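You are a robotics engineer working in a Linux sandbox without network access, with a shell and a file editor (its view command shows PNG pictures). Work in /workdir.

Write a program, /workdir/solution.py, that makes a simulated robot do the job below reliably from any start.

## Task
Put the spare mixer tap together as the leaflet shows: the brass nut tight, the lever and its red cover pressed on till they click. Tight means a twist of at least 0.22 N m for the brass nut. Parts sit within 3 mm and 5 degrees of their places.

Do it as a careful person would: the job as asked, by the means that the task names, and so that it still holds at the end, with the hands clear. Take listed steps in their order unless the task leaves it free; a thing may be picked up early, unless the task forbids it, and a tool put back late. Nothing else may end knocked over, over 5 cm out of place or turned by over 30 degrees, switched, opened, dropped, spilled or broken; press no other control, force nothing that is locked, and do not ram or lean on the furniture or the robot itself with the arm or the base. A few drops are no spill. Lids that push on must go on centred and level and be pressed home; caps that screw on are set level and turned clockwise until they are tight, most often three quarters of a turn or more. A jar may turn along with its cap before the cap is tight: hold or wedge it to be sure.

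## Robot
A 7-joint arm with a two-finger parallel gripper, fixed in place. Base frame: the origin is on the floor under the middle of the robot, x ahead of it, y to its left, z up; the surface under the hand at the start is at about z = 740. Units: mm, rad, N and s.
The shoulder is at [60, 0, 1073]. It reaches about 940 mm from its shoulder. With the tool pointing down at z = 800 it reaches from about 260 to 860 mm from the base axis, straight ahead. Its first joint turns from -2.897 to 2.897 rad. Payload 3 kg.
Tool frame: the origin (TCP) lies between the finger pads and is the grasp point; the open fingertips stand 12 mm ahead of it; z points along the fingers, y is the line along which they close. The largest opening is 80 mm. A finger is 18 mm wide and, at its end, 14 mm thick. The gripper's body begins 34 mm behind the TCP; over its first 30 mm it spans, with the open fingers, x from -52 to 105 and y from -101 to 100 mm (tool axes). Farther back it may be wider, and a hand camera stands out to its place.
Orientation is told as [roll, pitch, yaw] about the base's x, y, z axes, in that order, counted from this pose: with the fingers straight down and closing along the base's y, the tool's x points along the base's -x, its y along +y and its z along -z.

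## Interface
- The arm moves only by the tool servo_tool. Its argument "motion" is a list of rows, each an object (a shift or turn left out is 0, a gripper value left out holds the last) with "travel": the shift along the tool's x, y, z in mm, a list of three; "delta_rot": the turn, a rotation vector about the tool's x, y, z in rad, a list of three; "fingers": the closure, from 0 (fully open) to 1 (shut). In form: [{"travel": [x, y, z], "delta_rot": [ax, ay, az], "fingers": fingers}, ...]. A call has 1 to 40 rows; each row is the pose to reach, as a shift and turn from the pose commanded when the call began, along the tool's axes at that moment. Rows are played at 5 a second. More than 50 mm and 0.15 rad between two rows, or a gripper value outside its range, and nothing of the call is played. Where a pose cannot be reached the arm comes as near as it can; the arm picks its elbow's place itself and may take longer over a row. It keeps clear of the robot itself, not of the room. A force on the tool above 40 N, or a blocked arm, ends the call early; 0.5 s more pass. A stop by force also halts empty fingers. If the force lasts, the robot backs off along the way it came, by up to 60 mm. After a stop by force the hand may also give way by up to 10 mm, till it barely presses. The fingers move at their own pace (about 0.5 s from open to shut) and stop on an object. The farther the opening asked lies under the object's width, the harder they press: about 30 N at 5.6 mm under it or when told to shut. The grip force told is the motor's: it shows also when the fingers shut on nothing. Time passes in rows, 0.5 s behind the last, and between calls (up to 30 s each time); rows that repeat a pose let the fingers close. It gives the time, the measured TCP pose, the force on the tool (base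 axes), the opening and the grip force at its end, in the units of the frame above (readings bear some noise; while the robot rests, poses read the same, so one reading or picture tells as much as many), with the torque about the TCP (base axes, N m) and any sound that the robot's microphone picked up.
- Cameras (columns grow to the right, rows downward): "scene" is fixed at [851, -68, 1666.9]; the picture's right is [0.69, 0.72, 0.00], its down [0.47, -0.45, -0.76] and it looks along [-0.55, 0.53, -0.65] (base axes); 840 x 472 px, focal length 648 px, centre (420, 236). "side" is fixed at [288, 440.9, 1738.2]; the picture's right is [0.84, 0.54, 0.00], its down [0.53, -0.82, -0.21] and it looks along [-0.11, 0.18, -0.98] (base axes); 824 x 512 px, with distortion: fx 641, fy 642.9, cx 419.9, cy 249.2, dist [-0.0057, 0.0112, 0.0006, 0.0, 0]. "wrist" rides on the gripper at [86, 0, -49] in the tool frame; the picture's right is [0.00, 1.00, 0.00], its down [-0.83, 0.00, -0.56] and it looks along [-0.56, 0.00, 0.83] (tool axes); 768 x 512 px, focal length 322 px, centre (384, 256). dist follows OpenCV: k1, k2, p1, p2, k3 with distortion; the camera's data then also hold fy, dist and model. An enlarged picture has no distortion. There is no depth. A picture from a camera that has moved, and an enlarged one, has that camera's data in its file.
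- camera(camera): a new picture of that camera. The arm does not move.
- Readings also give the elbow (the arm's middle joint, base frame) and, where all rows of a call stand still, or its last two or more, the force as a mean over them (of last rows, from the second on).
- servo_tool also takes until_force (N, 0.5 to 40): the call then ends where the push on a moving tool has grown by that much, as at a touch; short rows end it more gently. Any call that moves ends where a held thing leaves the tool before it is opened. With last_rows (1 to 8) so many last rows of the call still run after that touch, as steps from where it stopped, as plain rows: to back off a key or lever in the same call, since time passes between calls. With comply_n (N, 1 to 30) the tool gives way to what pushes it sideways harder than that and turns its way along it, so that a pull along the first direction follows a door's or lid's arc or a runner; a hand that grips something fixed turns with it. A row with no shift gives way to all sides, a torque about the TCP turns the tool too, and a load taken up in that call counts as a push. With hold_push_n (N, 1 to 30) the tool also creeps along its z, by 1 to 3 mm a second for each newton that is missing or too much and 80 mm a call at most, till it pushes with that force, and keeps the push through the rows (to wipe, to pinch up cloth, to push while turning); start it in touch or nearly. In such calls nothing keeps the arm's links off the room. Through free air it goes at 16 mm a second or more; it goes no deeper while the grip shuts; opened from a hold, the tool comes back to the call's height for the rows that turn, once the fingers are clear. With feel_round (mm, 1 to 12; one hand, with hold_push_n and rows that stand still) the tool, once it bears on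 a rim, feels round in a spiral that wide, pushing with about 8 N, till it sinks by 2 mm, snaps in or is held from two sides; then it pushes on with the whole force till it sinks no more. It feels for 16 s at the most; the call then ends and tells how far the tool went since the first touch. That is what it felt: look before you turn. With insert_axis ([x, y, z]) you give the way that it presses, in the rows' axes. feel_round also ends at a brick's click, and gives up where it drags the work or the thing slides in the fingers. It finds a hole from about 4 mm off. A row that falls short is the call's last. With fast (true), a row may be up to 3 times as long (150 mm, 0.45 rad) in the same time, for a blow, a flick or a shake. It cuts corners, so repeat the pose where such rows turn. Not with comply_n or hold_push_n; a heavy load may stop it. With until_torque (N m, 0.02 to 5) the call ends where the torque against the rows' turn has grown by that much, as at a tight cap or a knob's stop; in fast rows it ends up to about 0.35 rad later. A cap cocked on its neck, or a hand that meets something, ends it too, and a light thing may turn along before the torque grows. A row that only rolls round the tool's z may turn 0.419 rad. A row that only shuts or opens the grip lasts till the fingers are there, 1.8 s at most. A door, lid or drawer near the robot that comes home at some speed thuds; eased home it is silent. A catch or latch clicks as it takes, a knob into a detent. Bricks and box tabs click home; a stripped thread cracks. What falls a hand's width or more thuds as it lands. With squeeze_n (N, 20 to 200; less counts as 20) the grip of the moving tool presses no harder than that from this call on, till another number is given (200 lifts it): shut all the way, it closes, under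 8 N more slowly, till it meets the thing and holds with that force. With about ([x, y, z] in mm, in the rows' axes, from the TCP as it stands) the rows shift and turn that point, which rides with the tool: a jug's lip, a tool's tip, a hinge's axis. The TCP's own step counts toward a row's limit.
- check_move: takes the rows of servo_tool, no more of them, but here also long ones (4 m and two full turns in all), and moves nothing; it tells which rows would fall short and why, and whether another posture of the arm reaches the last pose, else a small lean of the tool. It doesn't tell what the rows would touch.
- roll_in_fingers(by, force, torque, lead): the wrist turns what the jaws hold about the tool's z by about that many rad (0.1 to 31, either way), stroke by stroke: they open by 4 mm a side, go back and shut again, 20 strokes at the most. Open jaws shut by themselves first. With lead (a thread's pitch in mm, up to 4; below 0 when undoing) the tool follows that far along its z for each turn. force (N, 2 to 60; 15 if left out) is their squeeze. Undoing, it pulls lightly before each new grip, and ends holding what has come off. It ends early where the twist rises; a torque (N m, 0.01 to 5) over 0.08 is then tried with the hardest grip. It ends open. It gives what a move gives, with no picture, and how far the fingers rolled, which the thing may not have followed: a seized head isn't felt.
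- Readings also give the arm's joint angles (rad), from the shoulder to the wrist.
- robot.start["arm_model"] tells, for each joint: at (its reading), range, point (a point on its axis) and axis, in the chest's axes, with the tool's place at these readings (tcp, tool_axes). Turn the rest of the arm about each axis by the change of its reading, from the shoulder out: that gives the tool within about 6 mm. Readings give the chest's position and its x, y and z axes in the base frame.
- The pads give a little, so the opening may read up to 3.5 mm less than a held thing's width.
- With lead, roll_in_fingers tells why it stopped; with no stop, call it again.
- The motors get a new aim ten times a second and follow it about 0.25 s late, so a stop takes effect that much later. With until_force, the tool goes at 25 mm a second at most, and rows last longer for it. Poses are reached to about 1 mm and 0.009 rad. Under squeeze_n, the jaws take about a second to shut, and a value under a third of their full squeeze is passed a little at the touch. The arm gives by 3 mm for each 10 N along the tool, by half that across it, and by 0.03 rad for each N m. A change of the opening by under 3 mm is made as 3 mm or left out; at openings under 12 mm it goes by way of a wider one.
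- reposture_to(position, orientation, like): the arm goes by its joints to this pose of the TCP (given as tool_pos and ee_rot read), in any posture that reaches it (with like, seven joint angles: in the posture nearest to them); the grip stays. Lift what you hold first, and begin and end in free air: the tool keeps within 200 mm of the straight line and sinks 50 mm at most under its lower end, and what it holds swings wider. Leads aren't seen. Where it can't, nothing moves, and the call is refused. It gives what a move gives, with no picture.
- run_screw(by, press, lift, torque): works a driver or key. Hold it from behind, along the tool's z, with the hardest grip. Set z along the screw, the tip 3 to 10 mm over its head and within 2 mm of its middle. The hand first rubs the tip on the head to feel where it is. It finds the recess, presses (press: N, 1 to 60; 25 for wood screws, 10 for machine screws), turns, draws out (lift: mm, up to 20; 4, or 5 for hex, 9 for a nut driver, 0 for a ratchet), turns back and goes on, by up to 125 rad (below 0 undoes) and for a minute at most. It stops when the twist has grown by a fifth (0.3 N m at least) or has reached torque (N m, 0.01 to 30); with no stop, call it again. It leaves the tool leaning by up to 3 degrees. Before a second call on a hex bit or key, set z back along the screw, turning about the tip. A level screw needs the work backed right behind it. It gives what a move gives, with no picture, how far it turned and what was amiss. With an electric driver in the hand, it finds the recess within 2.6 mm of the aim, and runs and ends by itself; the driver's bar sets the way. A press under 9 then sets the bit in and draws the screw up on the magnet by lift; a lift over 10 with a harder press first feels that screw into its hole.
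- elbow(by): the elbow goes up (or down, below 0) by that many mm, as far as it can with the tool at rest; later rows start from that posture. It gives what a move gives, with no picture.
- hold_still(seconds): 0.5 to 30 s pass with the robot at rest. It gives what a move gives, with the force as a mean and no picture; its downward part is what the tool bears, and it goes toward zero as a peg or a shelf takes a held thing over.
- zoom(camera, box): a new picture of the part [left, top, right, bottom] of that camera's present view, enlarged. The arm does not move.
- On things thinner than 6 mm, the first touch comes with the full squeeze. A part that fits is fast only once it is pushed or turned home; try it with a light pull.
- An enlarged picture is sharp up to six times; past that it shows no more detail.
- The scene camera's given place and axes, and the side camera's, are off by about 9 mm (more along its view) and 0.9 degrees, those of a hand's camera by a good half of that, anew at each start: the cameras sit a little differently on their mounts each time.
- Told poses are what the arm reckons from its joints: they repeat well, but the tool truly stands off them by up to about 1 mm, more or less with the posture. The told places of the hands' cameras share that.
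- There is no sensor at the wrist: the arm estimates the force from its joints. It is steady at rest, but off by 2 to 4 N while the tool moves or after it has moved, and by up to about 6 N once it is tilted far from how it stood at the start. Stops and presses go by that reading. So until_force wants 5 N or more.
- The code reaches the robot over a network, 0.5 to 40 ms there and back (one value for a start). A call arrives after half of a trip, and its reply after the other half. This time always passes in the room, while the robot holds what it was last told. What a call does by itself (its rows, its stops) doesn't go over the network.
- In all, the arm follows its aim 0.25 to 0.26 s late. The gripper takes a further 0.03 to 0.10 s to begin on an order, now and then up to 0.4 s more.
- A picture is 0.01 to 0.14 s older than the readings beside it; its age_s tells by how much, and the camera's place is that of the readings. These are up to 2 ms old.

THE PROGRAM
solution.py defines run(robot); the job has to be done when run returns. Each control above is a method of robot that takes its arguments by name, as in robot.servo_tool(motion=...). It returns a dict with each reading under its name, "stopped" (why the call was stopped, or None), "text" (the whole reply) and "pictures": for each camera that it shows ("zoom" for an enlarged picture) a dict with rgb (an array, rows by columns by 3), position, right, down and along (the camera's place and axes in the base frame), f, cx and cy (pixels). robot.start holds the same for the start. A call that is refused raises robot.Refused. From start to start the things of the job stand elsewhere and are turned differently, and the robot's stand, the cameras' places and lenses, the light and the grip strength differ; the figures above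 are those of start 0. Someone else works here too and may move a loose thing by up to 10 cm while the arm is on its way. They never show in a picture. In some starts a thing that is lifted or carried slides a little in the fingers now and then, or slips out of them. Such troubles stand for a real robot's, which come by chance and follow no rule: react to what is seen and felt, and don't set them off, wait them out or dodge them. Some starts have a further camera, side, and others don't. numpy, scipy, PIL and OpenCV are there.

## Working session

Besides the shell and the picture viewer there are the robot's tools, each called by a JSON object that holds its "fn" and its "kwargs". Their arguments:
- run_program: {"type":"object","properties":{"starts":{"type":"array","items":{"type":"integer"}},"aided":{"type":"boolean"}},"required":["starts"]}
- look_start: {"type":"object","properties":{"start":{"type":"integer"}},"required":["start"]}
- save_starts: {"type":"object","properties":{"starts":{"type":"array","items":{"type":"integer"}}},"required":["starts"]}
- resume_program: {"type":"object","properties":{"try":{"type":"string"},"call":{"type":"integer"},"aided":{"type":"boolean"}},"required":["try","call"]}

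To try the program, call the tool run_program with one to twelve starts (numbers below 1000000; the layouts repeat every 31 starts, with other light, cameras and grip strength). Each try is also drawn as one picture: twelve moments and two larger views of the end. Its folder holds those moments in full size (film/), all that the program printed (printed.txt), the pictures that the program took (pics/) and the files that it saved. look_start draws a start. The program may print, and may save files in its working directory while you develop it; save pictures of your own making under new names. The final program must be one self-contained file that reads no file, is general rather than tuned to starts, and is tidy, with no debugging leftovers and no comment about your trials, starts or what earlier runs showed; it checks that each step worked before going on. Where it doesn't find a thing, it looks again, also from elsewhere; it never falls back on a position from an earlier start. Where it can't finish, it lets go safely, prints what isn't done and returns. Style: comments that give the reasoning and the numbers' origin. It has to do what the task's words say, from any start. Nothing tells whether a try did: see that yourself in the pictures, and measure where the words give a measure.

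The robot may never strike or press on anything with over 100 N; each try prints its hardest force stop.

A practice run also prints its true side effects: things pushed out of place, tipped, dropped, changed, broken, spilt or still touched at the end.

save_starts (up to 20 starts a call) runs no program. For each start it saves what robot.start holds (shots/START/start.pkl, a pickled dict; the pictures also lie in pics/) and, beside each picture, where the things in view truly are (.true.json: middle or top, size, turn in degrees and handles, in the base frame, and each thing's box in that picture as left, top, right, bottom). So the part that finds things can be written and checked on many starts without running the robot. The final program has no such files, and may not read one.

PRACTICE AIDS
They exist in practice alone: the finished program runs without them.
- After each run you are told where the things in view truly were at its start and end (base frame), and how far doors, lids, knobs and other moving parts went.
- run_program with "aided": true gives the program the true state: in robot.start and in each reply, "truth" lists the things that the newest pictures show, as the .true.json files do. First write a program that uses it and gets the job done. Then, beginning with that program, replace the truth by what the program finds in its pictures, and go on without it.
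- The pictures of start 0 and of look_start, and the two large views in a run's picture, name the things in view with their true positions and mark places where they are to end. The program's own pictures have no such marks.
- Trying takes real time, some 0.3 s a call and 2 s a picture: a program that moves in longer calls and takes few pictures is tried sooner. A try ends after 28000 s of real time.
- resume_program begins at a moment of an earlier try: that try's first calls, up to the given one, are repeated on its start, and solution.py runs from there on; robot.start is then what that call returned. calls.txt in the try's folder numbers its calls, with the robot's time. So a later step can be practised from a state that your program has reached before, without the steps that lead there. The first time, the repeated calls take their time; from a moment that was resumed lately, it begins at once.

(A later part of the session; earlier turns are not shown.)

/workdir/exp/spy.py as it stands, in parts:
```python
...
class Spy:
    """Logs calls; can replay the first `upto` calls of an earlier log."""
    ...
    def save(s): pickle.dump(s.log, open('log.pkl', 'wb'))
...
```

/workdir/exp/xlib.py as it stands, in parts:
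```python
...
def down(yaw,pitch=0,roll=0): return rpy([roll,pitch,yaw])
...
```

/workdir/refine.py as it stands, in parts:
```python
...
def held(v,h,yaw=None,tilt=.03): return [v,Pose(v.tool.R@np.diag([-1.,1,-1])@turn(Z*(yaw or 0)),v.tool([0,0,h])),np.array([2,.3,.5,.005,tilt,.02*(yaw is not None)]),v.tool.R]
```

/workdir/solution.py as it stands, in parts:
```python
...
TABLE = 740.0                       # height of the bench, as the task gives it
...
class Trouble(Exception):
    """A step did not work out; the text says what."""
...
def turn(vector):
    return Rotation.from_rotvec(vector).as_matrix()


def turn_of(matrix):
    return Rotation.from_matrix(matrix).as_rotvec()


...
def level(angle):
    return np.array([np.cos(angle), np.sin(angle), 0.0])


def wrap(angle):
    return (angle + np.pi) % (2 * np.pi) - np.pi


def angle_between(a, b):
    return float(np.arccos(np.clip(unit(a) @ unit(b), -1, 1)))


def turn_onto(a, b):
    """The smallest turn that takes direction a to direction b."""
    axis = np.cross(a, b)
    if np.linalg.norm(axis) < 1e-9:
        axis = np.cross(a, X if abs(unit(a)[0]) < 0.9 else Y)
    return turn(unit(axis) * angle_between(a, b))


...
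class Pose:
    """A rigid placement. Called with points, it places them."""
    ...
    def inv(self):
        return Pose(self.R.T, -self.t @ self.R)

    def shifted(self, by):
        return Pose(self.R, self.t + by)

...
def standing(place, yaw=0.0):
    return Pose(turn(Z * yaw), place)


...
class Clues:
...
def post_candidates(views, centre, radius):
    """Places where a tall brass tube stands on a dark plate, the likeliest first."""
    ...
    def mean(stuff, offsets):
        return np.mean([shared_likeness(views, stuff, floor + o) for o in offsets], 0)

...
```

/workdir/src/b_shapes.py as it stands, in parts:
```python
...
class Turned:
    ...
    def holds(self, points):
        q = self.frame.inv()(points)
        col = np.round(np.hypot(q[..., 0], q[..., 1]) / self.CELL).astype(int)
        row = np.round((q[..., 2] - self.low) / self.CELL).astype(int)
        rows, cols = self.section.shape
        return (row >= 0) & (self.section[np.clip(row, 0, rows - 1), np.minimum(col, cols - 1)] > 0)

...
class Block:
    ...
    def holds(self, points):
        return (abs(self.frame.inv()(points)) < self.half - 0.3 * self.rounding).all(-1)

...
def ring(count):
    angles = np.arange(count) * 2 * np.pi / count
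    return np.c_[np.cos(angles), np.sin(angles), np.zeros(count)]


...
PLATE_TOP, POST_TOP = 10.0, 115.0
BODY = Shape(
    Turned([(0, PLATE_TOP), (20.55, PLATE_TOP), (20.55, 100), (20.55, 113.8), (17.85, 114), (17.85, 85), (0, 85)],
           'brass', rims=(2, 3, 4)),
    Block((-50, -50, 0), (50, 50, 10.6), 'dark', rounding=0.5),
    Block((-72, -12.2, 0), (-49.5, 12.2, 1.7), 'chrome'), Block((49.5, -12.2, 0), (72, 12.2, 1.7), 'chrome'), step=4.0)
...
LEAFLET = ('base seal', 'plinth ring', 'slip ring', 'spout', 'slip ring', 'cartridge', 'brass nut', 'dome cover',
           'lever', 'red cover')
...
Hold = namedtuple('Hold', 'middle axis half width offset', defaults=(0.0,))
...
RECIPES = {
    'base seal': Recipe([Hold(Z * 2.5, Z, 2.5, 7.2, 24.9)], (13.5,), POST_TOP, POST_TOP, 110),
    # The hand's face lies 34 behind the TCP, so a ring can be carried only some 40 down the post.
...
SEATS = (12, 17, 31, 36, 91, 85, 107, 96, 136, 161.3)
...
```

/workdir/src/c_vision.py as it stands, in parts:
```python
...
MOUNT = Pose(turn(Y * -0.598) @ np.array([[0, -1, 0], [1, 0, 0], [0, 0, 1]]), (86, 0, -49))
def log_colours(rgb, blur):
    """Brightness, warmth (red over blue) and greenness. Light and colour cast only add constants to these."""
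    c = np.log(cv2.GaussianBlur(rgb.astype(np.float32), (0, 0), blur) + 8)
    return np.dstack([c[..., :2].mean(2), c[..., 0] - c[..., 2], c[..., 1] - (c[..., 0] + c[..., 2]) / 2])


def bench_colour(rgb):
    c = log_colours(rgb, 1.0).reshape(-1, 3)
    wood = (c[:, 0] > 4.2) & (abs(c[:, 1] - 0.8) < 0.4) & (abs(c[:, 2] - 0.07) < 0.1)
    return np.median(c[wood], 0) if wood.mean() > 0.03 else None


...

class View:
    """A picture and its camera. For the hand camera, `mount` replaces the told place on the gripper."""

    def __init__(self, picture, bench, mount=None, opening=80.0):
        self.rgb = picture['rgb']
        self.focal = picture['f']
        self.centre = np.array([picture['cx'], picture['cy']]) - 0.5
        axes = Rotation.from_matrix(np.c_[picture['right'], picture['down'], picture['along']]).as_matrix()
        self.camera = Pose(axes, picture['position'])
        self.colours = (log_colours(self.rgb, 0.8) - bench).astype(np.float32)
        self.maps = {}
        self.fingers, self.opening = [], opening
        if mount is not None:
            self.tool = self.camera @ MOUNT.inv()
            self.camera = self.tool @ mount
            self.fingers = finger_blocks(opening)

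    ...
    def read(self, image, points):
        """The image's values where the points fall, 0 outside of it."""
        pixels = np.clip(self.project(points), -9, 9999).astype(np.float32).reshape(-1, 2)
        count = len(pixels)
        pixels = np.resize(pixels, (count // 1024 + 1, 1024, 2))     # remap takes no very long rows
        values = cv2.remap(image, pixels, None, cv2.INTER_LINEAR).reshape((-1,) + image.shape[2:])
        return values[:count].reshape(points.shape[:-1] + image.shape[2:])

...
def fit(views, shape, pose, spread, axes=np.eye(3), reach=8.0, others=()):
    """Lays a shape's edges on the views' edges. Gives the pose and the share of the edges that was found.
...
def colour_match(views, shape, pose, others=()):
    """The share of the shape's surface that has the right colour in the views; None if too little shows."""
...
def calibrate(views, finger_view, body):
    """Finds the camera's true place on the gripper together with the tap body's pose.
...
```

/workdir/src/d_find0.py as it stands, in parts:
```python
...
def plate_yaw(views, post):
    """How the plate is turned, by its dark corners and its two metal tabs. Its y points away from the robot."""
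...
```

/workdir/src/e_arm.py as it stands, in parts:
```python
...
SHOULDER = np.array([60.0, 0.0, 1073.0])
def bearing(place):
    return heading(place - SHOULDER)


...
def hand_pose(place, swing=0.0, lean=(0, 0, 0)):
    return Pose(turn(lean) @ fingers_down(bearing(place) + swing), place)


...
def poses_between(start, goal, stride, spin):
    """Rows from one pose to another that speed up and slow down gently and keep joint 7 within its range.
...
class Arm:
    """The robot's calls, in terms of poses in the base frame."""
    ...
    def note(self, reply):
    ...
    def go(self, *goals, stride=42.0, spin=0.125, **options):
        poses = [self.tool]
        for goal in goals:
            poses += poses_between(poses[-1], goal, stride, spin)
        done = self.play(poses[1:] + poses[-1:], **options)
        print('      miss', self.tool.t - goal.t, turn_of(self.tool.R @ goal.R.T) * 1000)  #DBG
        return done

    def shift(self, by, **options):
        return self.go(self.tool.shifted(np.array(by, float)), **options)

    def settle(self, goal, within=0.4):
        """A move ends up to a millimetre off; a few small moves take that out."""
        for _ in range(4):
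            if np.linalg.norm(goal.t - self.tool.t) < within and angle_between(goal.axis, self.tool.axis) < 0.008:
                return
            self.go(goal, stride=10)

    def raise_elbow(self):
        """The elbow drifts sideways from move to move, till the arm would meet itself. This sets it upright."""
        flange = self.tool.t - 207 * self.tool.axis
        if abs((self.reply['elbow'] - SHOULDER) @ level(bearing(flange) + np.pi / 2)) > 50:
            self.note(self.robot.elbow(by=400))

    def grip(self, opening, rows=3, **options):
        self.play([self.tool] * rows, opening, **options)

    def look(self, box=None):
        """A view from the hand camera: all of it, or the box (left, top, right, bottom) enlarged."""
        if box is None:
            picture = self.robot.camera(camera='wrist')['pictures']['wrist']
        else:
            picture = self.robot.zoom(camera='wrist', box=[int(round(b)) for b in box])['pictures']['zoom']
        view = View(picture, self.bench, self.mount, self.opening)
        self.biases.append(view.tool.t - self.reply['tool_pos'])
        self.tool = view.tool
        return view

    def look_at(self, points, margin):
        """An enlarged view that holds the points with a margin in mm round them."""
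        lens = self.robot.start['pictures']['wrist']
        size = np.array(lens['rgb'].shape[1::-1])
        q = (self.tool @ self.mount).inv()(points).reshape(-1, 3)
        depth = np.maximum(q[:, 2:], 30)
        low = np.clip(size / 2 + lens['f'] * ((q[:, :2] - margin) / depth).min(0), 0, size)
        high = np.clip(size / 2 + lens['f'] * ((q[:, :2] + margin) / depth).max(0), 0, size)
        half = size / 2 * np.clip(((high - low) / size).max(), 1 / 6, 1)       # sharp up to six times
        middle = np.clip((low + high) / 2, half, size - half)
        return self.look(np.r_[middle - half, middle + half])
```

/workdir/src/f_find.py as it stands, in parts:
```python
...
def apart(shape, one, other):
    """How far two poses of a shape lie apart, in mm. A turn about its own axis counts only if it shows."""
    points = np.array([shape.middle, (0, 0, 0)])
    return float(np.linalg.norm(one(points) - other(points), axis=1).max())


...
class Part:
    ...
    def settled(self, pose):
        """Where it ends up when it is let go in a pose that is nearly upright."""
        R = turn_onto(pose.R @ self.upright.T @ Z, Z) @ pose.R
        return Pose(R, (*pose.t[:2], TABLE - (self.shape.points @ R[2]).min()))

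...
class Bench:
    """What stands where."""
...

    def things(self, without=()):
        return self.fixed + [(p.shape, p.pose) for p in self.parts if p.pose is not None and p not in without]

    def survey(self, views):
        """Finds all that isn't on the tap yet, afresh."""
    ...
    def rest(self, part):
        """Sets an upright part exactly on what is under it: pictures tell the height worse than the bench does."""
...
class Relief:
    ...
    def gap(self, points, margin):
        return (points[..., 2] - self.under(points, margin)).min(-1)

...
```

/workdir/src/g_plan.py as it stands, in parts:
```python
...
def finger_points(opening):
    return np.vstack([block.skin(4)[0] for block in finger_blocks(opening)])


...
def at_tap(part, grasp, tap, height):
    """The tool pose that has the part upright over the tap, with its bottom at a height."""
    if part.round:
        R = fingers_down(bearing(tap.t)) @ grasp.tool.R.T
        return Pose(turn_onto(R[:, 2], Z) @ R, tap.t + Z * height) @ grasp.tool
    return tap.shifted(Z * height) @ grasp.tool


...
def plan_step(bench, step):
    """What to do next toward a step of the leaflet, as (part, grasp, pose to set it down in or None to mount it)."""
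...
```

```bash
cd /workdir && python - <<'E'
s=open('src/e_arm.py').read()
a=s.index("    def look(self, box=None):"); b=s.index("    def look_at")
s=s[:a]+'''    def picture(self, box):
        """The box (left, top, right, bottom) of the hand camera's view, enlarged."""
        picture = self.robot.zoom(camera='wrist', box=[int(round(b)) for b in box])['pictures']['zoom']
        seen_from = camera_of(picture) @ MOUNT.inv()
        self.biases.append(seen_from.t - self.reply['tool_pos'])
        self.tool = seen_from
        return picture

    def look(self, box):
        return View(self.picture(box), self.bench, self.mount, self.opening)

'''+s[b:]
open('src/e_arm.py','w').write(s)
s=open('src/c_vision.py').read()
s=s.replace('''        axes = Rotation.from_matrix(np.c_[picture['right'], picture['down'], picture['along']]).as_matrix()
        self.camera = Pose(axes, picture['position'])
''','''        self.camera = camera_of(picture)
''')
s=s.replace('''class View:
''','''def camera_of(picture):
    axes = np.c_[picture['right'], picture['down'], picture['along']]
    return Pose(Rotation.from_matrix(axes).as_matrix(), picture['position'])


class View:
''')
s=s.replace('''def bench_colour(rgb):
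    c = log_colours(rgb, 1.0).reshape(-1, 3)
    wood = (c[:, 0] > 4.2) & (abs(c[:, 1] - 0.8) < 0.4) & (abs(c[:, 2] - 0.07) < 0.1)
    return np.median(c[wood], 0) if wood.mean() > 0.03 else None
''','''def bench_colour(pictures):
    """The colour of the bench's light wood in one camera's pictures."""
    c = np.vstack([log_colours(p['rgb'], 1.0)[::4, ::4].reshape(-1, 3) for p in pictures])
    wood = (c[:, 0] > 4.2) & (abs(c[:, 1] - 0.8) < 0.4) & (abs(c[:, 2] - 0.07) < 0.1)
    return np.median(c[wood] if wood.mean() > 0.03 else c, 0)
''')
open('src/c_vision.py','w').write(s)
E
cat > src/h_job.py <<'E'


# ----------------------------------------------------------------------------------------------- the job

TOUCH = 6.0         # the force reading is off by up to 4 N while the arm moves
# Where the hand camera stands for a survey, as (bearing from the tap's, distance from the shoulder).
SURVEYS = (((0.49, 520), (0.35, 350), (0, 350), (0, 560), (-0.35, 350), (-0.49, 520)),
           ((0.62, 380), (0.25, 600), (0.17, 270), (-0.2, 270), (-0.25, 600), (-0.66, 380)))


class Job:
    def __init__(self, robot):
        self.robot, self.arm = robot, Arm(robot)
        self.bench = None
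        self.step = 0
        self.part = self.grasp = self.held = None        # what the hand carries; `held` is its pose in the tool frame

    # Looking

    def survey_pictures(self, towards, stands):
        """Pictures from 340 over the bench, which is above everything on it. The box leaves out the fingers."""
        arm, pictures = self.arm, []
        poses = [hand_pose(SHOULDER * X + level(towards + angle) * (radius + 86) + Z * (TABLE + 340))
                 for angle, radius in stands]
        if wrap(bearing(arm.tool.t) - towards) < 0:
            poses.reverse()
        for pose in poses:
            self.travel(pose, 80)
            pictures.append(arm.picture((106, 0, 661, 370)))
        return pictures

    def find_tap(self):
        """Finds the tap's body, the hand camera's true place and then the parts."""
        arm, scene = self.arm, self.robot.start['pictures']['scene']
        guesses = post_candidates([View(scene, bench_colour([scene]))], (0, 0), 900)[:2]
        for towards in [bearing(g) for g in guesses] + [bearing(arm.tool.t) + angle for angle in (-0.6, 0.6)]:
            pictures = self.survey_pictures(towards, SURVEYS[0])
            arm.bench = bench_colour(pictures)
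            views = [View(p, arm.bench, MOUNT) for p in pictures]
            for post in post_candidates(views, SHOULDER + level(towards) * 600, 350)[:2]:
                if self.measure_tap(post):
                    self.bench.survey([View(p, arm.bench, arm.mount) for p in pictures])
                    return
        raise Trouble("the tap's body wasn't found")

    def measure_tap(self, post):
        arm = self.arm
        for swings, opening in (((-1.6, 0, 1.6), 56), ((2.6, 0.8, -1.0), 40)):
            views = []
            for swing in swings:
                self.travel(hand_pose(post + Z * 175, swing), 80)
                views.append(arm.look_at(post + np.vstack([ring(12) * 60, ring(12) * 22 + Z * POST_TOP]), 8))
            arm.grip(opening)
            fingers = arm.look((160, 310, 608, 512))
            mount, tap, quality = calibrate(views, fingers, standing(post, plate_yaw(views, post)))
            print('TAP', tap.t, tap.yaw, quality, (MOUNT.inv() @ mount).t)  #DBG
            if quality > 0.55:      # a true match finds 0.7 of the edges or more, a false one about 0.35
                arm.mount, self.bench = mount, Bench(tap)
                return True
        return False

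    def search(self, name):
        """Surveys the bench till a part of this name is found: if need be from elsewhere, too."""
        pictures = []
        for stands in SURVEYS:
            if any(p.name == name and not p.fitted and p.pose is not None for p in self.bench.parts) and pictures:
                return
            pictures += self.survey_pictures(bearing(self.bench.tap.t), stands)
            self.bench.survey([View(p, self.arm.bench, self.arm.mount) for p in pictures])

    def look_again(self, part):
        """Measures a part from close by, just before it is taken."""
        view = self.arm.look_at(part.pose(part.shape.points), 15)
        tipped = part.pose.tilt > 0.06 or part.name == 'spout'
        spread = [3, 3, 1.5, 0.05, 0.04, 0.04] if tipped else [4, 4, 0.4, 0, 0, 0.06 * (not part.round)]
        others = self.bench.things([part])
        pose, edges = fit([view], part.shape, part.pose, spread, turn(Z * part.pose.yaw), 10, others)
        colours = colour_match([view], part.shape, pose, others)
        print('AGAIN', part.name, pose.t, pose.t - part.pose.t, turn_of(pose.R @ part.pose.R.T), round(edges, 2), colours)  #DBG
        if edges < 0.4 or (colours is not None and colours < 0.4):
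            part.pose = None
            raise Trouble(f"the {part.name} isn't where it was")
        moved, part.pose = apart(part.shape, pose, part.pose), pose
        self.bench.rest(part)
        if moved > 6:
            raise Trouble(f'the {part.name} lies {moved:.0f} mm from where it was')

    def look_in_hand(self):
        """Measures how the part sits in the fingers. It can slide along the pads and turn between them."""
        arm, part = self.arm, self.part
        guess = arm.tool @ self.held
        view = arm.look_at(guess(part.shape.points[part.shape.points[:, 0] > -90]), 12)
        sag = 0.06 if part.recipe.holds[0].offset else 0.008
        for spread, reach in (([1.5, 0.3, 1.2, sag, 0.05, 0.02], 6), ([5, 0.6, 5, 2 * sag, 0.2, 0.08], 15)):
            pose, edges = fit([view], part.shape, guess, spread, arm.tool.R, reach)
            print('HELD', part.name, (pose.t - guess.t) @ arm.tool.R, turn_of(pose.R @ guess.R.T) @ arm.tool.R * 57.3, round(edges, 2))  #DBG
            if edges > 0.5:
                self.held = arm.tool.inv() @ pose
                return view
        raise Trouble(f"the {part.name} doesn't show in the fingers as it should")

    def seat_error(self, part, step):
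        """How far the part stands off its seat, as (height, tilt, turn); None if it doesn't show there."""
        seat = self.bench.tap.shifted(Z * SEATS[step])
        view = self.arm.look_at(seat(part.shape.points), 12)
        others = [t for t in self.bench.things([part])]
        spread = [0.5, 0.5, 2.5, 0.015, 0.015, 0.05 * (not part.round)]
        pose, edges = fit([view], part.shape, seat, spread, seat.R, 8, others)
        colours = colour_match([view], part.shape, pose, others)
        print('SEAT', part.name, pose.t - seat.t, turn_of(pose.R @ seat.R.T) * 57.3, round(edges, 2), colours)  #DBG
        if edges < 0.35 or (colours is not None and colours < 0.35):
            return None
        return pose.t[2] - seat.t[2], pose.tilt, wrap(pose.yaw - seat.yaw)

    # Moving

    def holding(self):
        """The pads give by up to 3.5 mm."""
        return self.part is not None and max(2.0, self.grasp.width - 5) < self.arm.opening < self.grasp.width + 4

    def check_hold(self):
        if self.part is not None and not self.holding():
            raise Trouble(f'the {self.part.name} slipped out of the fingers')

    def travel_height(self, goal):
        """The lowest height at which hand and load pass over everything. A part that slips then falls least."""
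        start = self.arm.tool
        lowest = max(start.t[2], goal.t[2])
        if self.bench is None:
            return lowest
        points = np.vstack([HAND] + [finger_points(opening)[::3] for opening in (20, 80)])
        if self.part is not None:
            points = np.vstack([points, self.held(self.part.shape.points[::3])])
        elif np.linalg.norm((goal.t - start.t)[:2]) > 30:
            lowest = max(lowest, TABLE + 130)        # over any loose thing, also one that was moved unseen
        relief = self.bench.relief([self.part] if self.part else [])
        flat = [Pose(p.R, p.t * [1, 1, 0]) for p in (start, goal)]
        return max(lowest, *(14 - relief.gap(p(points), 14) for p in flat[:1] + poses_between(*flat, 20, 0.12)))

    def travel(self, goal, opening=None):
        """Goes up, across and down to a pose in free air."""
        arm = self.arm
        for attempt in range(3):
            height = self.travel_height(goal)
            way = [Pose(p.R, (*p.t[:2], height)) for p in (arm.tool, goal)]
            arm.go(*[p for p, end in zip(way, (arm.tool, goal)) if height > end.t[2] + 1], goal,
                   stride=42 if self.part is None else 30, opening=opening)
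            self.check_hold()
            if arm.stopped:
                raise Trouble('the hand met something on its way')
            if np.linalg.norm(goal.t - arm.tool.t) < 8 and np.linalg.norm(turn_of(goal.R @ arm.tool.R.T)) < 0.04:
                arm.raise_elbow()
                return
            arm.raise_elbow(always=True)
        raise Trouble("the arm doesn't get to where it has to")

    def approach(self, goal, stride=5.0):
        """Goes straight to a pose, slowly, till it is there or touches. Gives the way that is left."""
        self.arm.go(goal, stride=stride, spin=0.05, until_force=TOUCH)
        self.check_hold()
        return float(np.linalg.norm(goal.t - self.arm.tool.t))

    def take(self, part, grasp):
        arm = self.arm
        back = Pose(t=Z * -HOVER)
        self.travel(part.pose @ grasp.tool @ back, grasp.opening)
        self.look_again(part)
        tool = part.pose @ grasp.tool
        arm.go(tool @ Pose(t=Z * -45), stride=8)
        if self.approach(tool @ Pose(t=Z * -3)) > 3:
            part.pose = None
            raise Trouble(f'the fingers met something on their way to the {part.name}')
        arm.settle(tool, 0.6)
        arm.grip(0, squeeze_n=60)           # under a limit the jaws shut slowly; they press no more than 30 N anyway
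        self.part, self.grasp, self.held = part, grasp, grasp.tool.inv()
        self.held.t[[0, 2]] = arm.tool.inv()(part.pose.t)[[0, 2]]       # the fingers centre it only along their line
        if not self.holding():
            raise Trouble(f"the fingers didn't get hold of the {part.name}")
        arm.shift(Z * 16, stride=6)
        self.check_hold()

    def let_go(self, pose):
        """Opens the fingers and draws the hand back along its axis; `pose` is where the part is left."""
        arm = self.arm
        arm.grip(self.grasp.opening)
        self.part.pose, self.part = pose, None
        arm.go(arm.tool @ Pose(t=Z * -HOVER), stride=15)

    def set_down(self, pose):
        part = self.part
        self.travel((pose @ self.held.inv()).shifted(Z * 25))
        self.approach((pose @ self.held.inv()).shifted(Z * -2), stride=3)
        pose = self.arm.tool @ self.held
        self.let_go(part.settled(pose) if pose.tilt < 0.7 else pose)

    # Mounting

    def tool_for(self, height):
        """The tool pose that has the held part upright over the post, its bottom at this height."""
        pose = self.bench.tap.shifted(Z * height)
        if self.part.round:
            R = self.arm.tool.R @ self.held.R
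            pose = Pose(turn_onto(R[:, 2], Z) @ R, pose.t)
        return pose @ self.held.inv()

    def height_of_part(self):
        return (self.arm.tool @ self.held).t[2] - self.bench.tap.t[2]

    def lower_on(self):
        """Lowers the held part on to the tap till it is home or as far as the hand can follow it."""
        arm, part, recipe = self.arm, self.part, self.part.recipe
        self.travel(at_tap(part, self.grasp, self.bench.tap, recipe.over + 14))
        end = max(recipe.release, SEATS[self.step] - 3)
        for attempt in range(3):
            view = self.look_in_hand()
            t, q = fit([view], BODY, self.bench.tap, [1, 1, .3, 0, 0, 0], reach=3, others=[(part.shape, arm.tool @ self.held)] + self.bench.things([part])[1:]); print('POST', t.t - self.bench.tap.t, round(q, 2))  #DBG
            if angle_between(self.held.axis, -Z) > 0.25:
                raise Trouble(f'the {part.name} has turned in the fingers')
            arm.settle(self.tool_for(recipe.over + 5), 1.0)
            if recipe.entry < recipe.over:
                self.approach(self.tool_for(recipe.entry + 4))
            arm.settle(self.tool_for(recipe.entry + 3))
            self.approach(self.tool_for(max(end, recipe.entry - 7)), stride=1.5)
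            if not arm.stopped:
                self.approach(self.tool_for(end), stride=4)
            print('DOWN', part.name, self.height_of_part(), arm.force)  #DBG
            if self.height_of_part() < recipe.entry - recipe.enters:
                return
            arm.go(self.tool_for(recipe.entry + 6), stride=3)
        raise Trouble(f"the {part.name} doesn't go on")

    def tighten(self):
        """Screws the nut down. 0.3 N m leaves room over the 0.22 asked for; the thread's pitch is 1.5."""
        for _ in range(4):
            self.arm.note(self.robot.roll_in_fingers(by=24, force=20, torque=0.3, lead=1.5))
            if 'twist' in str(self.arm.stopped):
                return
        raise Trouble("the brass nut doesn't get tight")

    def press(self):
        """Pushes the held part till it clicks."""
        clicks = self.arm.clicks
        for force in (15, 21, 28):
            self.arm.shift(Z * -12, stride=1, until_force=force)
            if self.arm.clicks > clicks:
                return
        raise Trouble(f"the {self.part.name} doesn't click")

    def mount(self):
        part = self.part
        self.lower_on()
        if part.name == 'brass nut':
            self.tighten()
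        elif part.name in ('lever', 'red cover'):
            self.press()
        self.let_go(self.bench.tap.shifted(Z * SEATS[self.step]))
        error = self.seat_error(part, self.step)
        part.fitted = True

    def do_step(self):
        name, trouble = LEAFLET[self.step], None
        for _ in range(12):
            try:
                if any(p.pose is None for p in self.bench.parts) and (trouble or not self.bench.known(name)):
                    self.search(name)
                if not self.bench.known(name):
                    break
                part, grasp, place = plan_step(self.bench, self.step)
                print('=====', self.step, part.name, 'mount' if place is None else place.t, grasp.tool.t, grasp.opening)  #DBG
                self.take(part, grasp)
                if place is None:
                    return self.mount()
                self.set_down(place)
            except Trouble as error:
                trouble = error
                print('TROUBLE', error)  #DBG
                self.recover()
        raise trouble or Trouble(f"the {name} wasn't found")

    def recover(self):
        """Leaves the hand empty and clear."""
        if self.part is not None:
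            self.let_go(None)
        self.arm.shift(Z * 60, stride=10, until_force=15)


def run(robot):
    job = Job(robot)
    try:
        job.find_tap()
        for job.step in range(len(LEAFLET)):
            job.do_step()
    except Trouble as trouble:
        print(f'Stopped: {trouble}. Not done: {", ".join(LEAFLET[job.step:])}.')
E
python - <<'E'
s=open('/workdir/src/e_arm.py').read()
s=s.replace("def raise_elbow(self):","def raise_elbow(self, always=False):").replace("        if abs((self.reply['elbow']","        if always or abs((self.reply['elbow']")
open('/workdir/src/e_arm.py','w').write(s)
s=open('/workdir/src/f_find.py').read()
s=s.replace('''    def things(self''','''    def known(self, name):
        return any(p.name == name and not p.fitted and p.pose is not None for p in self.parts)

    def things(self''')
open('/workdir/src/f_find.py','w').write(s)
s=open('/workdir/src/h_job.py').read()
s=s.replace('''            if any(p.name == name and not p.fitted and p.pose is not None for p in self.bench.parts) and pictures:
                return
''','''            if pictures and self.bench.known(name):
                return
''').replace("recipe.entry - recipe.enters","recipe.entry - (0.5 if part.name == 'base seal' else 2.5)")
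s=s.replace('''            arm.go(*[p for p, end in zip(way, (arm.tool, goal)) if height > end.t[2] + 1], goal,
''','''            arm.go(*[p for p, end in zip(way, (arm.tool, goal)) if height > end.t[2] + 1], goal,
''')
open('/workdir/src/h_job.py','w').write(s)
s=open('/workdir/src/b_shapes.py').read()
s=s.replace("Hold(Z * 2.5, Z, 2.5, 7.2, 24.9)], (13.5,), POST_TOP, POST_TOP, 110)","Hold(Z * 2.5, Z, 2.5, 9, 23.9)], (14,), POST_TOP, POST_TOP, 110)")
open('/workdir/src/b_shapes.py','w').write(s)
E
cat > exp/dev.py <<'E'

_run = run
REPLAY = (None, 0)
def run(robot):
    spy = Spy(robot, *REPLAY); t0 = time.time()
    try: _run(spy)
    except Exception:
        import traceback; print(traceback.format_exc())
    finally:
        spy.save(); print('real', time.time() - t0); print(' \n' * 450)
E
cat > mk.sh <<'E'
cat src/[a-h]_*.py exp/spy.py exp/dev.py > solution.py; python -c "import ast;ast.parse(open('solution.py').read())"
E
sh mk.sh; python -m pyflakes solution.py 2>&1 | head; grep -n "def \|truth" exp/spy.py | head -20
```

```text
python3.13: No module named pyflakes
5:def _pack(r):
7:def _unpack(r):
12:    def __init__(s, robot, replay=None, upto=0):
17:    def __getattr__(s, name):
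18:        def call(**k):
40:    def save(s): pickle.dump(s.log, open('log.pkl', 'wb'))
```

{"fn": "run_program", "kwargs": {"starts": [3,8], "aided": true}}

```text
start 3: the program ran to its end; ended at 548 s after 254 calls; force stops 0; side effects: none; picture: runs/010_start3/film.png
truly, at the start (base frame, mm): base seal middle [478.0, 79.0, 762.0], turned -102.0 degrees; plinth ring middle [659.0, -356.0, 747.0], turned 169.0 degrees; slip ring middle [566.0, 61.0, 762.0], turned -102.0 degrees; swivel spout middle [568.0, 152.0, 797.0], turned 168.0 degrees; slip ring middle [654.0, 42.0, 762.0], turned -102.0 degrees; tap cartridge middle [414.0, -131.0, 774.0], turned -37.0 degrees; dome cover middle [508.0, -83.0, 758.0], turned 38.0 degrees; brass nut middle [591.0, -271.0, 748.0], turned -61.0 degrees; spare tap lever middle [441.0, -343.0, 758.0], turned -101.0 degrees; screw cover middle [535.0, -207.0, 746.0], turned -78.0 degrees; rail knob middle [578.0, 305.0, 752.0], turned -90.0 degrees; rail knob middle [578.0, 245.0, 752.0], turned -90.0 degrees; cutlery pot middle [673.0, 275.0, 787.0], turned -90.0 degrees; tap parts board middle [575.0, 105.0, 766.0], turned -102.0 degrees; rack base middle [623.0, 510.0, 755.0], turned -90.0 degrees
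truly, at the end (base frame, mm): base seal middle [618.0, -130.0, 754.0], turned 157.0 degrees; plinth ring middle [618.0, -129.0, 764.0], turned -176.0 degrees; slip ring middle [618.0, -129.0, 835.0], turned -123.0 degrees; swivel spout middle [618.0, -56.0, 819.0], turned -90.0 degrees; slip ring middle [618.0, -130.0, 774.0], turned 125.0 degrees; tap cartridge middle [618.0, -130.0, 859.0], turned -28.0 degrees; dome cover middle [618.0, -129.0, 856.0], turned 28.0 degrees; brass nut middle [618.0, -130.0, 855.0], turned -49.0 degrees; spare tap lever middle [617.0, -92.0, 895.0], turned -89.0 degrees; screw cover middle [618.0, -130.0, 908.0], turned -2.0 degrees; tap leaflet middle [908.0, -137.0, 873.0], turned -85.0 degrees; tap parts board middle [575.0, 105.0, 766.0], turned -102.0 degrees; rail knob middle [578.0, 245.0, 752.0], turned -90.0 degrees
3] [-3.82 -3.22  3.65]
  [245] pic
HELD red cover [-0.12 -0.04 -0.22] [-0.12  0.73  0.01] 0.92
POST [0. 0. 0.] 0.0
  [246] t534.2 2  [617.8 -129.9 926.9] [-0.007 -0.012 -0.227] F[-0.4 0.8 0.3] T[-0.17 -0.06 -0.12] w17.0/23.7 
      miss [ 0.78 -0.09  0.97] [-5.15 -1.1  -0.55]
  [247] t535.1 2  [616.7 -130.4 925.9] [0.002 -0.014 -0.227] F[-0.1 0.9 0.0] T[-0.21 0.08 0.11] w17.0/24.4 
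      miss [-0.32 -0.59 -0.03] [ 3.17 -5.07 -0.44]
  [248] t536.1 2  [617.0 -129.5 924.0] [-0.003 -0.003 -0.227] F[-0.3 0.9 1.0] T[-0.14 -0.05 0.04] w17.0/24.1 
      miss [-0.02  0.31  0.07] [ 0.78  6.77 -0.06]
  [249] t538.2 10 until_force=6.0 [617.3 -129.5 916.6] [0.002 -0.014 -0.227] F[0.9 1.0 2.0] T[-0.13 0.05 -0.03] w17.0/24.4 stopped in row 8: FORCE
      miss [0.28 0.31 2.67] [ 3.17 -5.08  0.06]
DOWN red cover 162.67812506208907 [0.9 1.  2. ]
  [250] t540.8 16 until_force=15 [617.5 -129.6 916.2] [0.002 -0.018 -0.225] F[2.2 1.1 2.0] T[-0.04 0.12 -0.02] w17.0/24.0 stopped in row 10: FORCE
      miss [ 0.2 -0.1 11.6] [-0.9 -3.9  2. ]
  [251] t544.2 16 until_force=21 [617.1 -129.9 914.8] [0.002 -0.018 -0.225] F[1.7 0.6 1.6] T[-0.14 0.29 -0.02] w17.0/24.9 heard: snap | stopped in row 14: FORCE
      miss [-0.4 -0.3 10.6] [0. 0. 0.]
  [252] t545.5 3  [617.0 -129.7 914.1] [0.004 -0.01 -0.225] F[1.6 0.8 -0.6] T[-0.05 0.15 -0.06] w34.0/0.0 
  [253] t547.7 8  [615.7 -129.3 974.3] [0.004 -0.01 -0.225] F[1.2 0.7 -0.6] T[-0.17 0.09 -0.12] w34.0/0.1 
      miss [-0.66  0.5   0.2 ] [0. 0. 0.]
  [254] pic
SEAT red cover [-0.44  0.13  0.14] [0.07 0.24 0.  ] 0.83 0.9980151653289795
real 977.6160547733307

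start 8: the program ran to its end; ended at 891 s after 409 calls; force stops 0; side effects: none; picture: runs/010_start8/film.png
truly, at the start (base frame, mm): base seal middle [57.0, 564.0, 762.0], turned 7.0 degrees; plinth ring middle [188.0, 516.0, 747.0], turned -81.0 degrees; slip ring middle [46.0, 654.0, 762.0], turned 7.0 degrees; swivel spout middle [-120.0, 689.0, 773.0], turned -85.0 degrees; slip ring middle [35.0, 743.0, 762.0], turned 7.0 degrees; tap cartridge middle [389.0, 628.0, 774.0], turned 129.0 degrees; dome cover middle [386.0, 530.0, 758.0], turned -126.0 degrees; brass nut middle [302.0, 733.0, 748.0], turned -108.0 degrees; spare tap lever middle [270.0, 534.0, 758.0], turned 92.0 degrees; screw cover middle [292.0, 795.0, 746.0], turned 94.0 degrees; tap parts board middle [1.0, 648.0, 766.0], turned 7.0 degrees; rail knob middle [-195.0, 628.0, 752.0], turned 0.0 degrees; rail knob middle [-255.0, 628.0, 752.0], turned 0.0 degrees
truly, at the end (base frame, mm): base seal middle [180.0, 668.0, 754.0], turned -2.0 degrees; plinth ring middle [180.0, 668.0, 764.0], turned -76.0 degrees; slip ring middle [181.0, 668.0, 774.0], turned 27.0 degrees; swivel spout middle [106.0, 667.0, 819.0], turned 1.0 degrees; slip ring middle [180.0, 668.0, 835.0], turned -176.0 degrees; tap cartridge middle [180.0, 668.0, 859.0], turned 149.0 degrees; dome cover middle [180.0, 668.0, 856.0], turned -106.0 degrees; brass nut middle [180.0, 668.0, 855.0], turned -123.0 degrees; spare tap lever middle [142.0, 668.0, 895.0], turned 0.0 degrees; screw cover middle [292.0, 795.0, 746.0], turned 94.0 degrees; tap leaflet middle [118.0, 952.0, 873.0], turned 1.0 degrees; tap parts board middle [1.0, 648.0, 766.0], turned 7.0 degrees
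 0.19 -0.04] w79.9/0.0 hardest press of base trunk or arm so far: 46 N
      miss [-0.11 -0.02  0.24] [ 0.67  4.42 -3.99]
  [404] pic
FOUND red cover False (np.float64(1.14), array([290.31, 796.28, 739.61]), 0.0)
===== 9 red cover [353.16 568.91 740.18] [ 0.19  0.71 14.24] 33.8
  [405] t884.0 25  [287.2 782.7 813.7] [-0.005 -0.267 1.318] F[1.1 0.4 1.2] T[-0.16 0.16 -0.05] w34.0/0.1 hardest press of base trunk or arm so far: 46 N
      miss [0.04 1.72 1.21] [ 3.81 -5.99  4.18]
  [406] pic
AGAIN red cover [291.16 796.29 740.27] [0.85 0.01 0.27] [-0.  0. -0.] 0.86 0.9370272755622864
  [407] t885.9 6  [288.9 784.9 798.3] [0.005 -0.26 1.314] F[1.1 0.3 1.0] T[-0.19 0.19 -0.04] w34.0/0.1 hardest press of base trunk or arm so far: 46 N
      miss [-0.02  0.17  0.29] [-0.51  5.13  2.77]
  [408] t887.9 12 until_force=6.0 [291.4 796.8 785.0] [0.007 -0.283 1.306] F[0.7 -0.8 0.7] T[-0.02 0.02 -0.09] w34.0/0.1 the forearm leant on something up to 42 N | hardest press of base trunk or arm so far: 46 N | stopped in row 8: the arm was blocked (forearm on something outside); the commanded pose is now the measured one
      miss [-0.3   1.56 27.56] [22.22  1.03 -4.63]
TROUBLE the fingers met something on their way to the red cover
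  [409] t891.2 10 until_force=15 [291.2 796.5 843.7] [0.007 -0.281 1.306] F[0.5 1.3 1.2] T[-0.2 0.04 -0.1] w34.0/0.0 the forearm leant on something up to 6 N | hardest press of base trunk or arm so far: 46 N
      miss [-0.2 -0.3 -1.3] [-1.93  0.52  0.  ]
Stopped: the fingers met something on their way to the red cover. Not done: red cover.
real 1467.9027602672577
```

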